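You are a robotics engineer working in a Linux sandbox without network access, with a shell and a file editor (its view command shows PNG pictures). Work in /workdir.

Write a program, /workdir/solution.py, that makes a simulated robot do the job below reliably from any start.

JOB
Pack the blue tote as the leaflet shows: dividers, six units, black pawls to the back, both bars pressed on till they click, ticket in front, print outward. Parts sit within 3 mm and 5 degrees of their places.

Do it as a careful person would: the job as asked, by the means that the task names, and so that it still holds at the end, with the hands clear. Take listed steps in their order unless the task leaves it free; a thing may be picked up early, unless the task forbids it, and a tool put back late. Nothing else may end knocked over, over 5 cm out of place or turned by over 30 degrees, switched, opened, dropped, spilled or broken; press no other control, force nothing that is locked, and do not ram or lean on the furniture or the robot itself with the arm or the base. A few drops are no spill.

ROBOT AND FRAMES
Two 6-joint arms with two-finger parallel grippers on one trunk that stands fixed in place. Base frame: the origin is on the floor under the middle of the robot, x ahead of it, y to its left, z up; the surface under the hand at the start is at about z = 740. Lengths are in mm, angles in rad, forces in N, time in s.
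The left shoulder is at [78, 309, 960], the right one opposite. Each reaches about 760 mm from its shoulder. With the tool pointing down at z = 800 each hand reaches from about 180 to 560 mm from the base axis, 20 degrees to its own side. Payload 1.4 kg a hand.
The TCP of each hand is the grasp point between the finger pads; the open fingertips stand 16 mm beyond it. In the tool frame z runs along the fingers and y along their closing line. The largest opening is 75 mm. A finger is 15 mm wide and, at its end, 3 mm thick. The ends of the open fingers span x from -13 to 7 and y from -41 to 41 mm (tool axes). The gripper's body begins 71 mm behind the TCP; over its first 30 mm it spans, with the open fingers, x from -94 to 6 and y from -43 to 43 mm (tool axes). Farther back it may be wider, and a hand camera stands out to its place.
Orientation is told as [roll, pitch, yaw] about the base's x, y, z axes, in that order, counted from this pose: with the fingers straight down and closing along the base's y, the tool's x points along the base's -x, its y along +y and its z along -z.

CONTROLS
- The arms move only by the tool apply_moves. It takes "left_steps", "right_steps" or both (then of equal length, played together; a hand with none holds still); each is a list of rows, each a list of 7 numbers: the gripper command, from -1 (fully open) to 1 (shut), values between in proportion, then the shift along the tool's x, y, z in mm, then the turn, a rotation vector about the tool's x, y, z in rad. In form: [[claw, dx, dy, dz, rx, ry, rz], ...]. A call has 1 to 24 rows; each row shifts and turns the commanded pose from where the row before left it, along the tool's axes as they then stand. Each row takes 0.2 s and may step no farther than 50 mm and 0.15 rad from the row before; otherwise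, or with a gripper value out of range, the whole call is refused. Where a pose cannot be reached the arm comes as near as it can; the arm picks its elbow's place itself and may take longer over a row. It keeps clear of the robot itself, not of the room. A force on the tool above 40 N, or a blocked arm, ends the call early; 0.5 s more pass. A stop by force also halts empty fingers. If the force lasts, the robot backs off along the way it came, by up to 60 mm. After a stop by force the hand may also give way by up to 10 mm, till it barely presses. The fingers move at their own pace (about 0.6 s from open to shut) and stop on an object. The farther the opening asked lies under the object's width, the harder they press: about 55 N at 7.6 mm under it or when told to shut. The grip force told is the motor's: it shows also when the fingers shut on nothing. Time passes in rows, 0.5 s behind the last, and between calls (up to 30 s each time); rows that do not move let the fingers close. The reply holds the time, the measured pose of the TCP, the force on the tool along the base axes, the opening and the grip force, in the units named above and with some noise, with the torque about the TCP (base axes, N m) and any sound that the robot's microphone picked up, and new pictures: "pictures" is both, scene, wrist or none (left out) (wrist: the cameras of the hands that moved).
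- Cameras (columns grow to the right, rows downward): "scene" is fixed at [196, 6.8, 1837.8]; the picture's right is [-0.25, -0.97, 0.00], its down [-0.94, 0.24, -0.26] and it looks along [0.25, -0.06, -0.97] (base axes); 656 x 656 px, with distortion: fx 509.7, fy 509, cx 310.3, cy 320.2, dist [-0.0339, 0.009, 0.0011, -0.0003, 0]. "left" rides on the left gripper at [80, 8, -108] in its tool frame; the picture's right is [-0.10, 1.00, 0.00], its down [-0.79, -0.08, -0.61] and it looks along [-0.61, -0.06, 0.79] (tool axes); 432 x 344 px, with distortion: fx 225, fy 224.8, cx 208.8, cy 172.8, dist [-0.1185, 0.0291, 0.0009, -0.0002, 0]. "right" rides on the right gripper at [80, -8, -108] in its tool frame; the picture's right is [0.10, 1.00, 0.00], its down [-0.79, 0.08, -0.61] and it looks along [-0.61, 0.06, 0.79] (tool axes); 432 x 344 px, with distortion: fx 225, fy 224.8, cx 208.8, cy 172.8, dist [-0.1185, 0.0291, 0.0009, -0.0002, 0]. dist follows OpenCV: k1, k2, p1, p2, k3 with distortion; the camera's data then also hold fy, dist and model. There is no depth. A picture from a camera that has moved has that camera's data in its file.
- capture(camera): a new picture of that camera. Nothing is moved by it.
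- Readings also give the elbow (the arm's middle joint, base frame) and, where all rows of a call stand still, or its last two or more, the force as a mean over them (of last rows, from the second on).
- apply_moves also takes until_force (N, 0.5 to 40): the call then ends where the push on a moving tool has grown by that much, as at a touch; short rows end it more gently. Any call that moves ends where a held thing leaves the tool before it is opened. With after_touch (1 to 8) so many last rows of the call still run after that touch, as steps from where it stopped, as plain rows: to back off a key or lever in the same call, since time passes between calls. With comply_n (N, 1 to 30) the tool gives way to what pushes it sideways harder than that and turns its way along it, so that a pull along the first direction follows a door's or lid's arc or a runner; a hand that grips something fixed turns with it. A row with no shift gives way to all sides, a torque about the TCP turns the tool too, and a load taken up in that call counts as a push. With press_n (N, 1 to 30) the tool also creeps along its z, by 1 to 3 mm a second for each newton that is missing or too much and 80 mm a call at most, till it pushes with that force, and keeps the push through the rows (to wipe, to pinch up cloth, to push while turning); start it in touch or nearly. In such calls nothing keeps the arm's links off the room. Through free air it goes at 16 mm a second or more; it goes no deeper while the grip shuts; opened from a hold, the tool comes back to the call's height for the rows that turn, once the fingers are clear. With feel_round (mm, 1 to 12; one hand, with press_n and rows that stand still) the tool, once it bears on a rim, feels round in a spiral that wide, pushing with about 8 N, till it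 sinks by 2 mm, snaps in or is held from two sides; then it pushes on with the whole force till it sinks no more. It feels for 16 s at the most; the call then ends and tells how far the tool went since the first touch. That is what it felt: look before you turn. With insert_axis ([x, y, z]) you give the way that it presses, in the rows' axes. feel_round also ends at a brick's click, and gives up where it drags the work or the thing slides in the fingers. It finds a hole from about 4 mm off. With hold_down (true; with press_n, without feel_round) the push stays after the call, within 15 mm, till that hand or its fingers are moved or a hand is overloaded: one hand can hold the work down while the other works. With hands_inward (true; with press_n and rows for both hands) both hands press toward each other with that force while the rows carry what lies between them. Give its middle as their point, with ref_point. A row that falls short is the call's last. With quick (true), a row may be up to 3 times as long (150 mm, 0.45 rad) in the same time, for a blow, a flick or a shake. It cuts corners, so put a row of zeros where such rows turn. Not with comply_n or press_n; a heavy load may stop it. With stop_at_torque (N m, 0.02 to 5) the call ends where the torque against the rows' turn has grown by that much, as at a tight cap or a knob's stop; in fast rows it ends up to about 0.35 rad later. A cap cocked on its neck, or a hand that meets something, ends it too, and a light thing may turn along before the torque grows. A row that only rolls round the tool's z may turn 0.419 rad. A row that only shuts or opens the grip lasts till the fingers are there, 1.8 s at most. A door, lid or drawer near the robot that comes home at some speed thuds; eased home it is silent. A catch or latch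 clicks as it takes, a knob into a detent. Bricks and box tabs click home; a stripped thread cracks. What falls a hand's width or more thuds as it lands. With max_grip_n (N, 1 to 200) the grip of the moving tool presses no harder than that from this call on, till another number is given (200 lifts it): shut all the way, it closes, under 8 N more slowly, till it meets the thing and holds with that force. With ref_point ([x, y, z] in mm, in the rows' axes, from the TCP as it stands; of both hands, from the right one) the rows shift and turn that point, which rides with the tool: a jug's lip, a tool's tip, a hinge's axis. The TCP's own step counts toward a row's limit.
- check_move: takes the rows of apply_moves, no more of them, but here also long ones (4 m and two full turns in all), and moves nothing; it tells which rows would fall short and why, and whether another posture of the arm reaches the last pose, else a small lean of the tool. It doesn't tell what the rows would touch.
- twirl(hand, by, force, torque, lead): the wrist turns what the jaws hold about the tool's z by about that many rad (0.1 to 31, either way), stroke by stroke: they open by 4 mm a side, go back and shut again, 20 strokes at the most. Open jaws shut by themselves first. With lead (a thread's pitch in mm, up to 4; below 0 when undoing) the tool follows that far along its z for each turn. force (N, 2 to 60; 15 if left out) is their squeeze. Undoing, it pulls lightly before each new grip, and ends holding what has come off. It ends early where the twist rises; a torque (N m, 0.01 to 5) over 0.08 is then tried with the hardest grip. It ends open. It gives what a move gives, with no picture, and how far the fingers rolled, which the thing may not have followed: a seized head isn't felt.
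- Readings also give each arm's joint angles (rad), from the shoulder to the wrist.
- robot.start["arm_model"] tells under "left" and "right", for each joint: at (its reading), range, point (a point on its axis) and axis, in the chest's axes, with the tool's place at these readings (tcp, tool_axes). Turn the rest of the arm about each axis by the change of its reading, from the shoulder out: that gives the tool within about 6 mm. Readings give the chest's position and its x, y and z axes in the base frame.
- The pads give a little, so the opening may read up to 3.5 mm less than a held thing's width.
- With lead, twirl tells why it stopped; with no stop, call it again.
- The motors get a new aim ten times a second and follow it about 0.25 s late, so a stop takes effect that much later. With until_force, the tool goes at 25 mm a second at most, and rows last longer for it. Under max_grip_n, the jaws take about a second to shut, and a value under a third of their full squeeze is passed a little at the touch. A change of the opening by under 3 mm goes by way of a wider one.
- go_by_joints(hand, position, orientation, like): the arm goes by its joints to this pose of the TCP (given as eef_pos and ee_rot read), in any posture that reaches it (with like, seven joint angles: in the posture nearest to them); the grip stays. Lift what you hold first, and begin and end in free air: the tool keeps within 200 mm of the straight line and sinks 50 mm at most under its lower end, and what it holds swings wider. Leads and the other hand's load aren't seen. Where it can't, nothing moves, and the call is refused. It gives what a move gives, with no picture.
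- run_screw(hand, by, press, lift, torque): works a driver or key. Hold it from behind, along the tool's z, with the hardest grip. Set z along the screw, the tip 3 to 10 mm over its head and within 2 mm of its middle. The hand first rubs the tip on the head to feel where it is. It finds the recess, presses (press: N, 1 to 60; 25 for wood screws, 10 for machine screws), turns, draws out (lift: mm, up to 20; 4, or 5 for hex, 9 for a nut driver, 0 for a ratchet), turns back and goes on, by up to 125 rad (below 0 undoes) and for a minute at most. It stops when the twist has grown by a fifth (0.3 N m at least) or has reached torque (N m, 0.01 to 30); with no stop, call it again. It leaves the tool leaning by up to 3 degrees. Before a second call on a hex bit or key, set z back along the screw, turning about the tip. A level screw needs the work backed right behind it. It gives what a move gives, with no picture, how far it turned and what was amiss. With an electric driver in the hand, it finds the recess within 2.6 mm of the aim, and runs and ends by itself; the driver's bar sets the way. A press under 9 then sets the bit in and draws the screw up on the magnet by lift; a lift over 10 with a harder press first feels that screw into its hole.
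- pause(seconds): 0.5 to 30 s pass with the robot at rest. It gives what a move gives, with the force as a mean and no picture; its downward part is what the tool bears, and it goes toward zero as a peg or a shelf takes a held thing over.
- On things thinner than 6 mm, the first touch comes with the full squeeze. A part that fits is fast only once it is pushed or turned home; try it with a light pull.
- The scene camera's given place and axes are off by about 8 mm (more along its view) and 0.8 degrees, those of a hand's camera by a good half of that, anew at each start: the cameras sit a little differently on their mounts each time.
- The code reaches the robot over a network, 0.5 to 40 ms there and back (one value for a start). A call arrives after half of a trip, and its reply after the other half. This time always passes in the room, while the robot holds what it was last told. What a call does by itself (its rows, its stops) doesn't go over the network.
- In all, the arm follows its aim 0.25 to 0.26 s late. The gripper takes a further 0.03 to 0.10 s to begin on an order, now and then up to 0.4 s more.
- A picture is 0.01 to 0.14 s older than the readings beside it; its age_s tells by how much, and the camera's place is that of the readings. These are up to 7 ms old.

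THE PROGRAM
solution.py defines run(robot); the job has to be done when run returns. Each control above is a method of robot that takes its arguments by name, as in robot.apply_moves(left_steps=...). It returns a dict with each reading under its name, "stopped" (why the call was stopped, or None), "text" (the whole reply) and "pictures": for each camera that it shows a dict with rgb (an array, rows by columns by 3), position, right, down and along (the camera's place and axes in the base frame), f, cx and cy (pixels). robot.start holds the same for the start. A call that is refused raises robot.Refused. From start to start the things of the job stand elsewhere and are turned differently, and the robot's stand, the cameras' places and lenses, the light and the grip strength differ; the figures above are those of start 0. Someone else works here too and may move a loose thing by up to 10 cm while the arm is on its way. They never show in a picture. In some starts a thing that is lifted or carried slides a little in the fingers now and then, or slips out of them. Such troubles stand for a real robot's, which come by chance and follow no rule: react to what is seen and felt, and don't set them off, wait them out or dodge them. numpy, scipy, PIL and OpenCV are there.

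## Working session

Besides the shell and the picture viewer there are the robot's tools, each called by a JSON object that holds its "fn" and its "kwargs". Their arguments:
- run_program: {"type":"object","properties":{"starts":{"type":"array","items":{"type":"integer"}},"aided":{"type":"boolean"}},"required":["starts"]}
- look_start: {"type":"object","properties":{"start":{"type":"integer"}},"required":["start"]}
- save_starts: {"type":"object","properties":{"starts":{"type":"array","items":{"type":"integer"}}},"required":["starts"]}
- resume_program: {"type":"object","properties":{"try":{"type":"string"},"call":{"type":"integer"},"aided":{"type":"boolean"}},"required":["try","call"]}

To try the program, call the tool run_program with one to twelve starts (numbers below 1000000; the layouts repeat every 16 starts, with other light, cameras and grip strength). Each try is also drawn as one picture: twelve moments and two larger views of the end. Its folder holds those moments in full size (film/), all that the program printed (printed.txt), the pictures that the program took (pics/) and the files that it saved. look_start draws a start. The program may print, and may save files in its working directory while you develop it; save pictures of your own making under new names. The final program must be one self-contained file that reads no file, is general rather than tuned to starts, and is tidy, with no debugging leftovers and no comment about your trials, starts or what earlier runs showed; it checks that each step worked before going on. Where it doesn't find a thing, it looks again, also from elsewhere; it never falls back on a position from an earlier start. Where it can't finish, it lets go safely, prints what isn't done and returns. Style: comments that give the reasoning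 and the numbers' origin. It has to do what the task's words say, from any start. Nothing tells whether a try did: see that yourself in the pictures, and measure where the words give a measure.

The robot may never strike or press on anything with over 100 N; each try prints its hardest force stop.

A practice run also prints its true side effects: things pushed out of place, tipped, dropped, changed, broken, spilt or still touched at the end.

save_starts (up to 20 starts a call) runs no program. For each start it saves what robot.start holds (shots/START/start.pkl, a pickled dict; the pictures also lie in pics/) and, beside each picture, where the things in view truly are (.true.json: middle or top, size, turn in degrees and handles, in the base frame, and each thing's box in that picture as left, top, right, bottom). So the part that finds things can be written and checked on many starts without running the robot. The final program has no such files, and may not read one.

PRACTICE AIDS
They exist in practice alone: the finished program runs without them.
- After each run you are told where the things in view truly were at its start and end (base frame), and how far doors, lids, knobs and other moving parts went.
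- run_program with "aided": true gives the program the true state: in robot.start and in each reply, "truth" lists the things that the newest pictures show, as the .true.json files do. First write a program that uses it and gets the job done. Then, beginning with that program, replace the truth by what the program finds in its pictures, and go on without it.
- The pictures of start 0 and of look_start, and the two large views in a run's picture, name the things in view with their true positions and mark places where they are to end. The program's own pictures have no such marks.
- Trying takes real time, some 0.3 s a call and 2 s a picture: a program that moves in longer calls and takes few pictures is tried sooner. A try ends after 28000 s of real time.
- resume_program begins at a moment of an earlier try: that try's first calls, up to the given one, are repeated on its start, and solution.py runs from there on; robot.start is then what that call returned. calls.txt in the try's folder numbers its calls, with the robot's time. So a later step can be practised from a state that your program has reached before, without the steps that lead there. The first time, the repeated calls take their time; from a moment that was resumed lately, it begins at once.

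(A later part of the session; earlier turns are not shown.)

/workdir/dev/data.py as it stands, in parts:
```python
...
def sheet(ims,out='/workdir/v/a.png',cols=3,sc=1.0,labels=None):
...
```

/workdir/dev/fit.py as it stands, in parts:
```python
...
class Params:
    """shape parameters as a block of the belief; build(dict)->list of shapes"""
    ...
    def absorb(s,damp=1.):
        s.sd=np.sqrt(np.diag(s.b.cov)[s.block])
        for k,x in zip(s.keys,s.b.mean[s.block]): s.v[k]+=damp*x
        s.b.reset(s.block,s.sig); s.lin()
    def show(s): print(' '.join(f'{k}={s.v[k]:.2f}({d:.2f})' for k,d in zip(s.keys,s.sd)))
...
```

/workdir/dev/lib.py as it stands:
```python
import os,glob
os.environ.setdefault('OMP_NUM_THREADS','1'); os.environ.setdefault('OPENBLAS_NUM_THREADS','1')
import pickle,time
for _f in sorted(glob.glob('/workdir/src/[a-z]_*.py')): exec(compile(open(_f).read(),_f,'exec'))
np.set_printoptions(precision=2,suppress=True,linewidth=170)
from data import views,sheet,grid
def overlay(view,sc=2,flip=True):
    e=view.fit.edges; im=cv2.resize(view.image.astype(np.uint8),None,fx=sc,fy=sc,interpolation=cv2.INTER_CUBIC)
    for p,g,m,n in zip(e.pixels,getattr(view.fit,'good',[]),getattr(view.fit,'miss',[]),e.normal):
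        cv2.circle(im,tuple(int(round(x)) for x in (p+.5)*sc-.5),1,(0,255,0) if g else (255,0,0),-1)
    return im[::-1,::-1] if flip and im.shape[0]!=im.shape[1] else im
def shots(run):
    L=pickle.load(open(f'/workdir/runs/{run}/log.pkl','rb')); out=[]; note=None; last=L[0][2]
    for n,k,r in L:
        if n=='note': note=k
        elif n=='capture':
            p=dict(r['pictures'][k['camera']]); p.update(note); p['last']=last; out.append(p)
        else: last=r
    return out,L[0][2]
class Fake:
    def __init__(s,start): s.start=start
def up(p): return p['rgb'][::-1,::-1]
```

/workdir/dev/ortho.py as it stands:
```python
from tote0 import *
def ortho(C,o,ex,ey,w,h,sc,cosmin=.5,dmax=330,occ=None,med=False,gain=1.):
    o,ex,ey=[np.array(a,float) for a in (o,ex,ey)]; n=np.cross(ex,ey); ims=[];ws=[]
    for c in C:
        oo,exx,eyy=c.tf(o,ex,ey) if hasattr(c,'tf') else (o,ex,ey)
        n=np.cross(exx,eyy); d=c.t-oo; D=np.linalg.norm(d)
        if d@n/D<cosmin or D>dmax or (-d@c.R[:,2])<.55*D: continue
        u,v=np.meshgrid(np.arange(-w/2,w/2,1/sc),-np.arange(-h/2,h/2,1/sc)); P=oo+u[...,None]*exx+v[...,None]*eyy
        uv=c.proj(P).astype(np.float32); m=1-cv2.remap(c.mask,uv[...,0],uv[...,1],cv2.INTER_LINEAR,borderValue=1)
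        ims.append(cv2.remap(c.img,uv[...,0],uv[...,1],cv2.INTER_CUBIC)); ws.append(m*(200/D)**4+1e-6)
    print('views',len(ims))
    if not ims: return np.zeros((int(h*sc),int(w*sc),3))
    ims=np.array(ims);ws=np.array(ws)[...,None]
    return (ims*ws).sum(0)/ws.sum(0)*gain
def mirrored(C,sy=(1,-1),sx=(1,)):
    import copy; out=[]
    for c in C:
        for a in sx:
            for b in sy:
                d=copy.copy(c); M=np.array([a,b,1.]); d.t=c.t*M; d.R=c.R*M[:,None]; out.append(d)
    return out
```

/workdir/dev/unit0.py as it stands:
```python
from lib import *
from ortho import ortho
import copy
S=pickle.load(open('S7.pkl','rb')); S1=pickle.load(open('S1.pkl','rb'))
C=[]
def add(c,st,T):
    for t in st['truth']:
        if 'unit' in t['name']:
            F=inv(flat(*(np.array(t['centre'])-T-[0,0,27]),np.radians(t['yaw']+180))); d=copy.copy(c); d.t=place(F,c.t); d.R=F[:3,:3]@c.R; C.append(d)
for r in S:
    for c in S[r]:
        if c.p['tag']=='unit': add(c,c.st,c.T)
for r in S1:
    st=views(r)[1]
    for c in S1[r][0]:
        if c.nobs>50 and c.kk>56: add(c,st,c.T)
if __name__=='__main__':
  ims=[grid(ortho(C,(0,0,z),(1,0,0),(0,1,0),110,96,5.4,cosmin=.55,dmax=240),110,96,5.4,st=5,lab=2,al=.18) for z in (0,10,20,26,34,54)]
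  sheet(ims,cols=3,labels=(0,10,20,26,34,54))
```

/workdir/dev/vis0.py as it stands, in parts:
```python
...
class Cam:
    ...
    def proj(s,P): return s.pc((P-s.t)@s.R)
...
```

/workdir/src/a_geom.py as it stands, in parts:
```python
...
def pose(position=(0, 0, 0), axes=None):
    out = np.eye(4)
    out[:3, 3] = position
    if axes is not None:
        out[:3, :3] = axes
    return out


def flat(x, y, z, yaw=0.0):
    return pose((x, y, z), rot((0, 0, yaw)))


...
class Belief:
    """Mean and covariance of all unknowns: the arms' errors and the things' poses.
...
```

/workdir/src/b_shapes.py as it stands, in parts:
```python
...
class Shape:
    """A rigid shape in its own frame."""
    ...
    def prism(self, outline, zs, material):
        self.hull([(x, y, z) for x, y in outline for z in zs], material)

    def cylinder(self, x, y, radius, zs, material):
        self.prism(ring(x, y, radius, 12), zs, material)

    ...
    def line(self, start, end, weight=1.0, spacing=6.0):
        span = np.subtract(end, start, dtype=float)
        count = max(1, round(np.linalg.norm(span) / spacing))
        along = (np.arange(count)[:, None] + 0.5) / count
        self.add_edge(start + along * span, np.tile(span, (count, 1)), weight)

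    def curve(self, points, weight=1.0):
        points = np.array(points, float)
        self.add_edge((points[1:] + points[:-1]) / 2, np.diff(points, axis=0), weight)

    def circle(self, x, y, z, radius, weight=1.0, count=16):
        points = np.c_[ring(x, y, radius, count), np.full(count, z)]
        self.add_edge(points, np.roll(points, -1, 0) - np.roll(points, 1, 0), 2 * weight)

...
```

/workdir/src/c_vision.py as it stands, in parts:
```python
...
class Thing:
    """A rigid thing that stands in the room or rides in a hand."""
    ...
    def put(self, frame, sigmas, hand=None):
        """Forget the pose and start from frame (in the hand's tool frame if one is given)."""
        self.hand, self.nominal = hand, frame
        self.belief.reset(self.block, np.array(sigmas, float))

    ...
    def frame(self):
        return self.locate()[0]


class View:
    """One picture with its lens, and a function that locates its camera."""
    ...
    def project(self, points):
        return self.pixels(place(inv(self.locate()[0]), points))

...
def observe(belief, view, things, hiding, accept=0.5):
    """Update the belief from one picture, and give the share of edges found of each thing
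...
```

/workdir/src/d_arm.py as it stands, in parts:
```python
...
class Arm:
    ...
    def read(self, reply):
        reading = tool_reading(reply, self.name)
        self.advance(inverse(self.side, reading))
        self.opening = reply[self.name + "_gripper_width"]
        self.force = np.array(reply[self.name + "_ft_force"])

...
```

View /workdir/v/a.png

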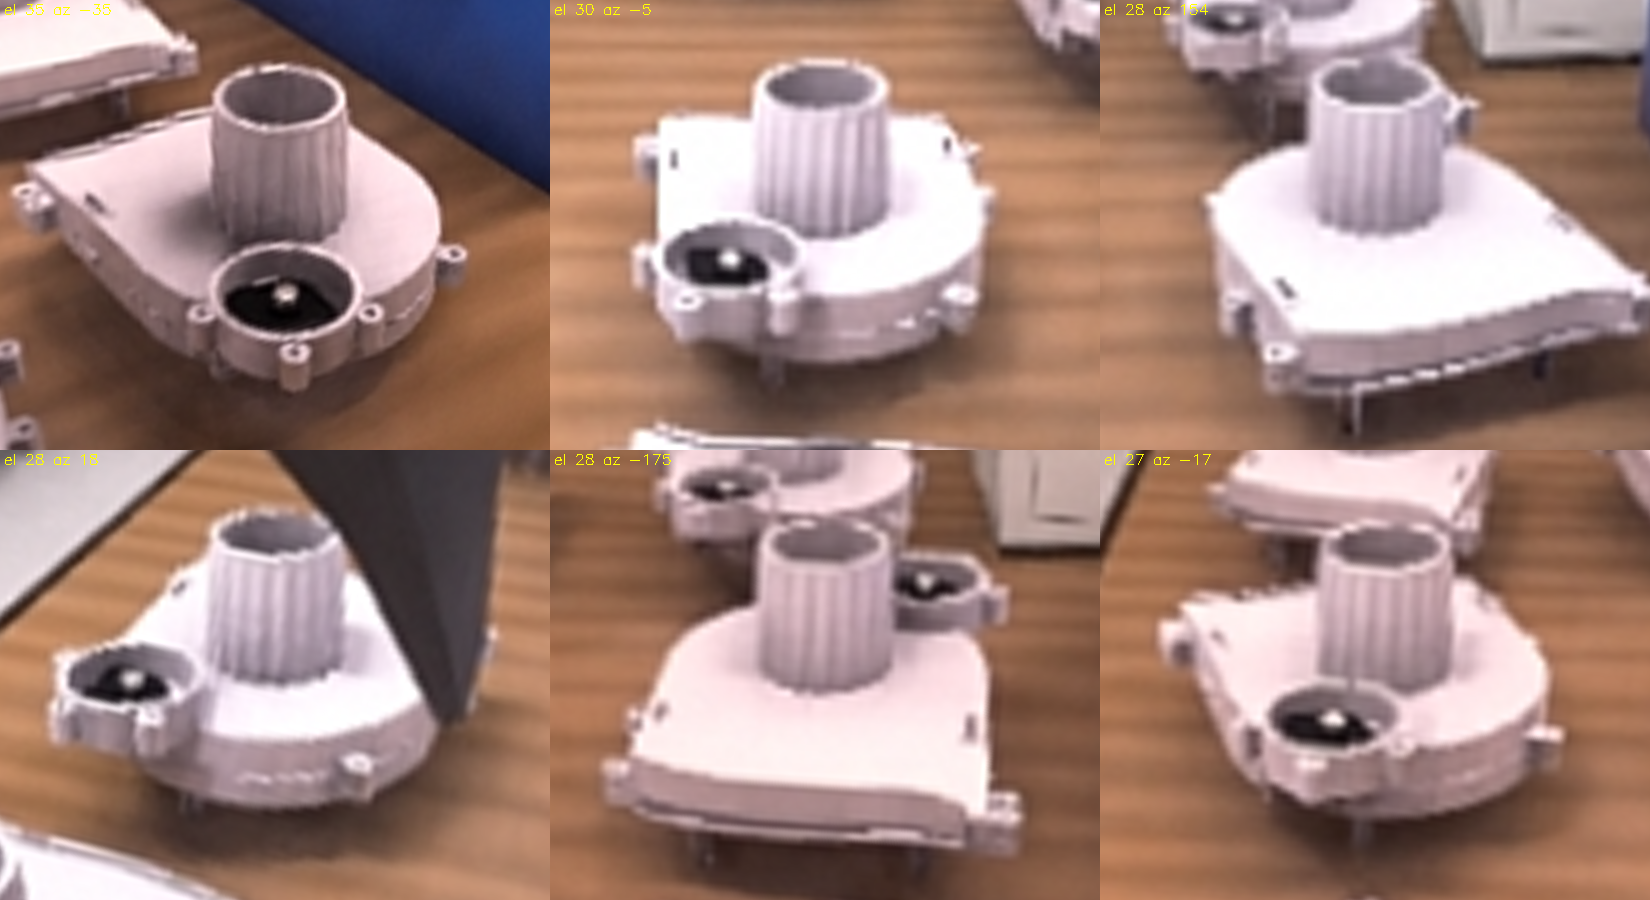

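```bash
cd /workdir/dev; python - <<'E'
s=open('fit.py').read()
open('fit.py','w').write(s)
E
cat > unit1.py <<'E'
from fit import *
from unit0 import C as CC
G=dict(R=32,zt=26,zb=12.5,ro=12.7,ri=10.5,H=54,cx=27.5,cy=-18.7,cz=36,co=13.7,ci=12.2,x0=-38,x1=-43.5,x2=-45.3,x3=-45.3,x4=-48.5,ox=0,oy=0)
def build(g):
    g=type('o',(),g); sh=Shape()
    a=np.linspace(-np.pi/2,np.pi/2,13); arc=np.c_[g.R*np.cos(a)+g.ox,g.R*np.sin(a)+g.oy]
    front=np.array([(g.x0,g.R),(g.x1,18),(g.x2,0),(g.x3,-20),(g.x4,-g.R)])
    sh.prism(np.r_[arc,front[:4],[(g.x3,-g.R)]],(g.zb,g.zt),'white'); sh.prism([front[3],front[4],(-40,-g.R)],(g.zb,g.zt),'white')
    for z,w in ((g.zt,1),(g.zb,.5)):
        Z=lambda P:np.c_[P,np.full(len(P),z)]
        sh.curve(Z(arc[:7]),w); sh.curve(Z(arc[6:]),w)
        fr=np.array([front[k]+(front[k+1]-front[k])*t for k in range(4) for t in (0,1/3,2/3)]+[front[4]]); sh.curve(Z(fr),w)
        for s in (1,-1): sh.line((-34,s*g.R,z),(-2,s*g.R,z),w,4)
    for x,y,z0,z,ro,ri in ((0,0,g.zt,g.H,g.ro,g.ri),(g.cx,g.cy,g.zt,g.cz,g.co,g.ci)):
        sh.cylinder(x,y,ro,(z0,z),'white'); sh.cylinder(x,y,ri,(z-1,z+.05),'grey'); sh.circle(x,y,z,ro,.5); sh.circle(x,y,z,ri)
    return [sh]
B=Belief(); P=Params(B,build,G,{'*':1.5}); u=Thing(B,'u',P.shapes[0]); cb=B.add(np.zeros(6))
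L=[]
for c in CC:
    d=c.t-[3,0,25]; D=np.linalg.norm(d); uv=c.proj(np.array([3,0,25.]))
    if D<270 and (-d@c.R[:,2])>.6*D and 30<uv[0]<400 and 30<uv[1]<310 and c.mask[max(0,int(uv[1])-25):int(uv[1])+25,max(0,int(uv[0])-30):int(uv[0])+30].mean()<.05: L.append(c)
for it in range(4):
    u.shape=P.shapes[0]; SH=[]; ims=[]; E=[]
    for c in L:
        u.put(flat(3.4,0,740),[1,1,.6,.003,.003,.012]); m=pose(c.t+[0,0,740],c.R)
        v=View(c.p if hasattr(c,'p') else c.v,lambda:B.frame(np.eye(4),None,m,cb)); r=observe(B,v,[u],lambda:[],.3); SH.append(r.get(u,0)); E.append(B.mean[u.block].copy())
        uv=(v.project(np.array([[3,0,765.]]))[0]*3).astype(int); im=np.pad(overlay(v,3,False),((150,150),(150,150),(0,0))); ims.append(im[uv[1]:uv[1]+300,uv[0]:uv[0]+300][::-1,::-1])
    P.absorb()
P.show(); print(len(L),np.percentile(SH,[5,25,50,75]),np.mean(E,0),np.std(E,0)); sheet(ims[::len(ims)//12][:12],cols=6)
E
time python unit1.py
```

```text
R=32.27(0.05) zt=28.54(0.18) zb=13.51(0.30) ro=12.53(0.15) ri=10.65(0.03) H=54.83(0.16) cx=28.29(0.07) cy=-18.84(0.07) cz=35.91(0.19) co=13.53(0.10) ci=11.73(0.03) x0=-38.20(0.26) x1=-43.70(0.18) x2=-45.21(0.17) x3=-44.74(0.18) x4=-49.30(0.34) ox=0.18(0.09) oy=-0.01(0.06)
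74 [0.71 0.79 0.85 0.9 ] [ 0.09 -0.03 -0.08  0.   -0.   -0.  ] [0.77 0.63 0.23 0.   0.   0.  ]
real	0m20.176s
user	0m13.957s
sys	0m7.207s
```

View /workdir/v/a.png

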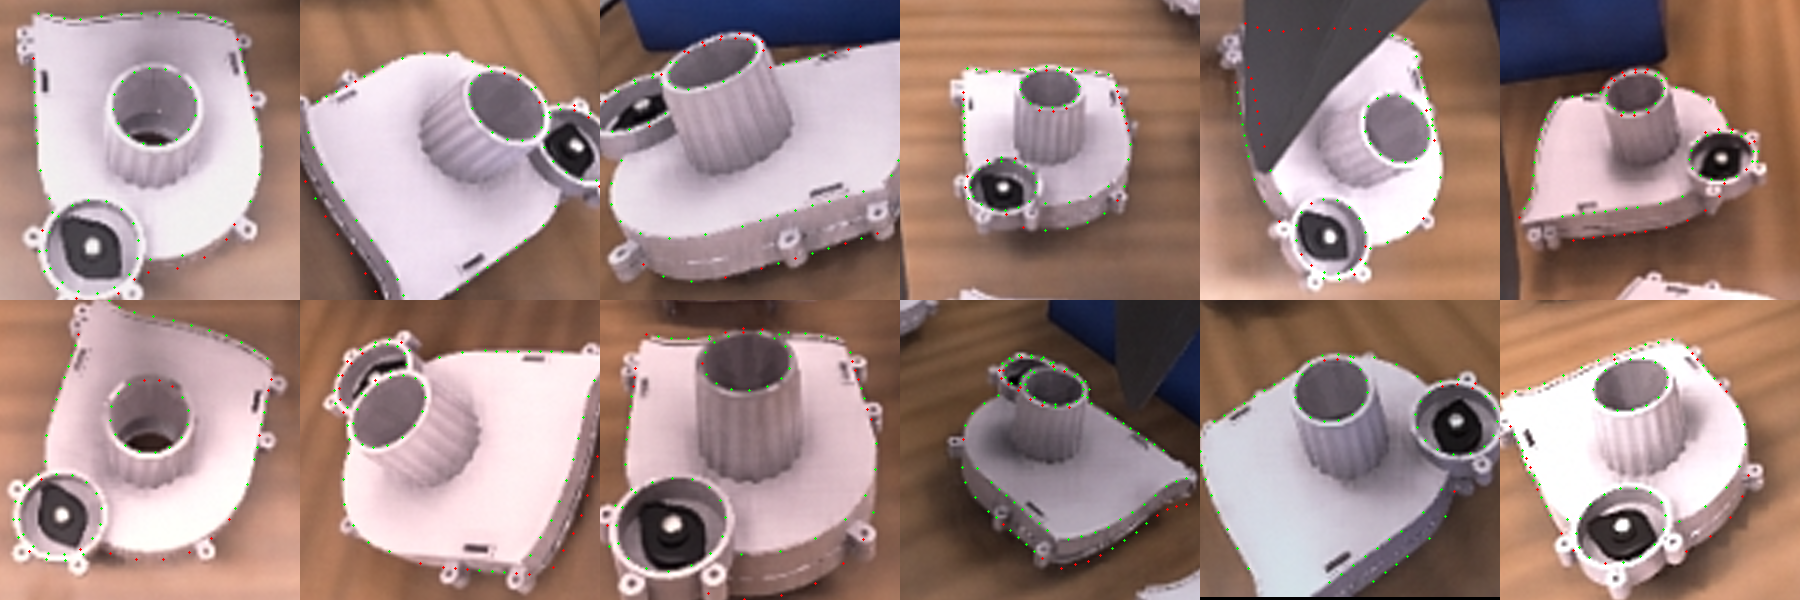

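```bash
cd /workdir; ls; ls src dev runs; wc -l src/*; cat src/a_geom.py
```

```text
dev
pics
runs
shots
solution.py
src
start0
v
dev:
C0.pkl
S0.pkl
S1.pkl
S7.pkl
bench.py
cal0.py
cal1.py
cal2.py
cal7.py
data.py
e1.py
e2.py
e3.py
e4.py
e5.py
exp_head.py
fing0.py
fit.py
k0.py
kin.py
kin_body.py
leaf.pkl
leaf.py
leafA.pkl
lib.py
log_head.py
mk.sh
mont.py
ortho.py
r1.py
sfm.py
t.py
tote0.py
tote1.py
tote2.py
unit0.py
unit1.py
vis0.py

runs:
002_start2
003_start2
004_start2
005_start1
005_start12
005_start6
006_start2
007_start13
007_start2
007_start5

src:
a_geom.py
b_shapes.py
c_vision.py
d_arm.py
  185 src/a_geom.py
  161 src/b_shapes.py
  275 src/c_vision.py
  202 src/d_arm.py
  823 total
import itertools

import cv2
import numpy as np
from scipy.ndimage import gaussian_filter1d, maximum_filter1d
from scipy.spatial import ConvexHull
from scipy.spatial.transform import Rotation

# ----------------------------------------------------------------------------
# Poses (4 x 4 matrices, mm) and the arms' kinematics
# ----------------------------------------------------------------------------

DEG = np.pi / 180
DOWN = np.diag([-1.0, 1.0, -1.0])  # the tool's axes at roll = pitch = yaw = 0
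UP = np.array([0.0, 0.0, 1.0])
SIDE = {"left": 1, "right": -1}


def rot(vector):
    return cv2.Rodrigues(np.array(vector, float))[0]


def rotvec(matrix):
    return Rotation.from_matrix(matrix).as_rotvec()


def pose(position=(0, 0, 0), axes=None):
    out = np.eye(4)
    out[:3, 3] = position
    if axes is not None:
        out[:3, :3] = axes
    return out


def flat(x, y, z, yaw=0.0):
    return pose((x, y, z), rot((0, 0, yaw)))


def inv(frame):
    return pose(-frame[:3, :3].T @ frame[:3, 3], frame[:3, :3].T)


def place(frame, points):
    return np.asarray(points, float) @ frame[:3, :3].T + frame[:3, 3]


def shifted(frame, shift):
    return pose(frame[:3, 3] + shift, frame[:3, :3])


def yaw_of(frame):
    return np.arctan2(frame[1, 0], frame[0, 0])


def wrap(angle):
    return (angle + np.pi) % (2 * np.pi) - np.pi


def unit_vectors(vectors):
    return vectors / (np.linalg.norm(vectors, axis=-1, keepdims=True) + 1e-12)


def hand_axes(yaw, lean=0.0):
    """Tool axes with a level closing line; a positive lean points the fingers ahead."""
    return rot((0, 0, yaw)) @ rot((0, -lean, 0)) @ DOWN


# Link sizes: robot.start["arm_model"] turned back to all readings zero.
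UPPER_ARM = 264.0
FOREARM = np.hypot(60.0, 245.0)
FOREARM_BEND = np.arctan2(60.0, 245.0)
WRIST_LINK = 74.0
WRIST_IN_TOOL = np.array([-44.0, 0.0, -166.3])  # where the last two axes cross
JOINT_LOW = np.array([-2.58, -1.535, 0.035, -1.535, 0.035, -2.059])
JOINT_HIGH = np.array([3.01, 2.059, 3.054, 1.535, 3.106, 2.059])
# A straight elbow (0.24) spans 516 mm. At 0.52 the span is 511 mm, and the
# command can still lead the joint by its friction.
ELBOW_LOW = 0.52


def shoulder(side):
    return np.array([60.0, 300.0 * side, 960.0])


def forward(side, joints):
    """The tool's pose, and a point on and the direction of each joint's axis."""
    steps = [(0, 0, 0), (20, 0, 0), (0, 0, UPPER_ARM), (-60, 0, 245), (0, 0, WRIST_LINK), (0, 0, 0)]
    local = [(0, 0, -side), (0, 1, 0), (0, 1, 0), (0, 1, 0), (-side, 0, 0), (0, 1, 0)]
    at, axes = shoulder(side), np.eye(3)
    points, directions = np.zeros((6, 3)), np.zeros((6, 3))
    for k in range(6):
        at = at + axes @ steps[k]
        points[k], directions[k] = at, axes @ local[k]
        axes = axes @ rot(np.multiply(local[k], joints[k]))
    axes = axes @ np.array([[1, 0, 0], [0, 0, -side], [0, side, 0]])
    return pose(at - axes @ WRIST_IN_TOOL, axes), points, directions


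def inverse(side, tool):
    """Joint angles with the elbow up. Beyond reach the elbow's angle falls below its range."""
    wrist = place(tool, WRIST_IN_TOOL) - shoulder(side)
    swing = np.arctan2(wrist[1], wrist[0])
    out = np.array([np.cos(swing), np.sin(swing), 0.0])
    x, z = tool[:3, 0], tool[:3, 2]
    aside = np.arcsin(np.clip(z[1] * out[0] - z[0] * out[1], -1, 1))
    pitch = np.arctan2(z @ out, z[2]) % (2 * np.pi)
    ahead = wrist @ out - 20 - WRIST_LINK * np.sin(pitch)
    above = wrist[2] - WRIST_LINK * np.cos(pitch)
    cosine = (ahead**2 + above**2 - UPPER_ARM**2 - FOREARM**2) / (2 * UPPER_ARM * FOREARM)
    bend = np.arccos(np.clip(cosine, -1, 1))
    lift = np.arctan2(ahead, above) - np.arctan2(
        FOREARM * np.sin(bend), UPPER_ARM + FOREARM * np.cos(bend))
    elbow = bend + FOREARM_BEND
    level = np.cos(pitch) * out - np.sin(pitch) * UP
    roll = np.arctan2(np.linalg.det([level, x, z]), level @ x)
    return np.array([-side * swing, lift, elbow - max(cosine - 1, 0), pitch - lift - elbow,
                     np.pi / 2 + side * aside, -side * roll])


def joint_margin(joints):
    """How far the joints stay inside the range used here (rad; below 0: outside).

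    0.04 rad at each end is left for the command's lead over the friction.
    """
    return min((joints - JOINT_LOW).min() - 0.04, (JOINT_HIGH - joints).min() - 0.04,
               joints[2] - ELBOW_LOW)


def gravity_torques(tool, points, directions):
    """Torque of the arm's own weight at each joint (N m), from rough link masses."""
    centres = [(points[1] + points[2]) / 2, (points[2] + points[3]) / 2, points[4],
               place(tool, (-35, 0, -100))]
    torques = np.zeros(6)
    for centre, mass, last in zip(centres, (1.4, 1.0, 0.8, 0.7), (2, 3, 4, 6)):
        lever = centre - points[:last]
        torques[:last] += 9.81e-3 * mass * (
            lever[:, 0] * directions[:last, 1] - lever[:, 1] * directions[:last, 0])
    return torques


# ----------------------------------------------------------------------------
# One Kalman filter for everything that is not known exactly
# ----------------------------------------------------------------------------


class Belief:
    """Mean and covariance of all unknowns: the arms' errors and the things' poses.

    Frames report their pose together with a 6 x n matrix that tells how they
    move (shift at the origin, then turn) when the unknowns change.
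    """

    def __init__(self):
        self.mean = np.zeros(0)
        self.cov = np.zeros((0, 0))

    def add(self, sigmas):
        block = slice(len(self.mean), len(self.mean) + len(sigmas))
        self.mean = np.r_[self.mean, np.zeros(len(sigmas))]
        self.cov = np.pad(self.cov, (0, len(sigmas)))
        self.reset(block, sigmas)
        return block

    def reset(self, block, sigmas):
        self.fade(block, np.zeros(len(sigmas)), sigmas)

    def fade(self, block, keep, sigmas):
        """Keep only a share of what is known of a block; the rest goes back to its prior."""
        self.mean[block] *= keep
        self.cov[block] *= keep[:, None]
        self.cov[:, block] *= keep
        self.loosen(block, np.sqrt(1 - keep**2) * sigmas)

    def loosen(self, block, sigmas):
        self.cov[block, block] += np.diag(np.square(sigmas))

    def frame(self, parent, motion, nominal, block):
        """A frame that lies at nominal in its parent, but for the errors in block."""
        error = self.mean[block]
        frame = parent @ pose(nominal[:3, 3] + error[:3], rot(error[3:]) @ nominal[:3, :3])
        motion = np.zeros((6, len(self.mean))) if motion is None else motion.copy()
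        axes = parent[:3, :3]
        motion[:3, block] = np.c_[axes, np.cross(frame[:3, 3], axes.T).T]
        motion[3:, block] = np.c_[np.zeros((3, 3)), axes]
        return frame, motion
```

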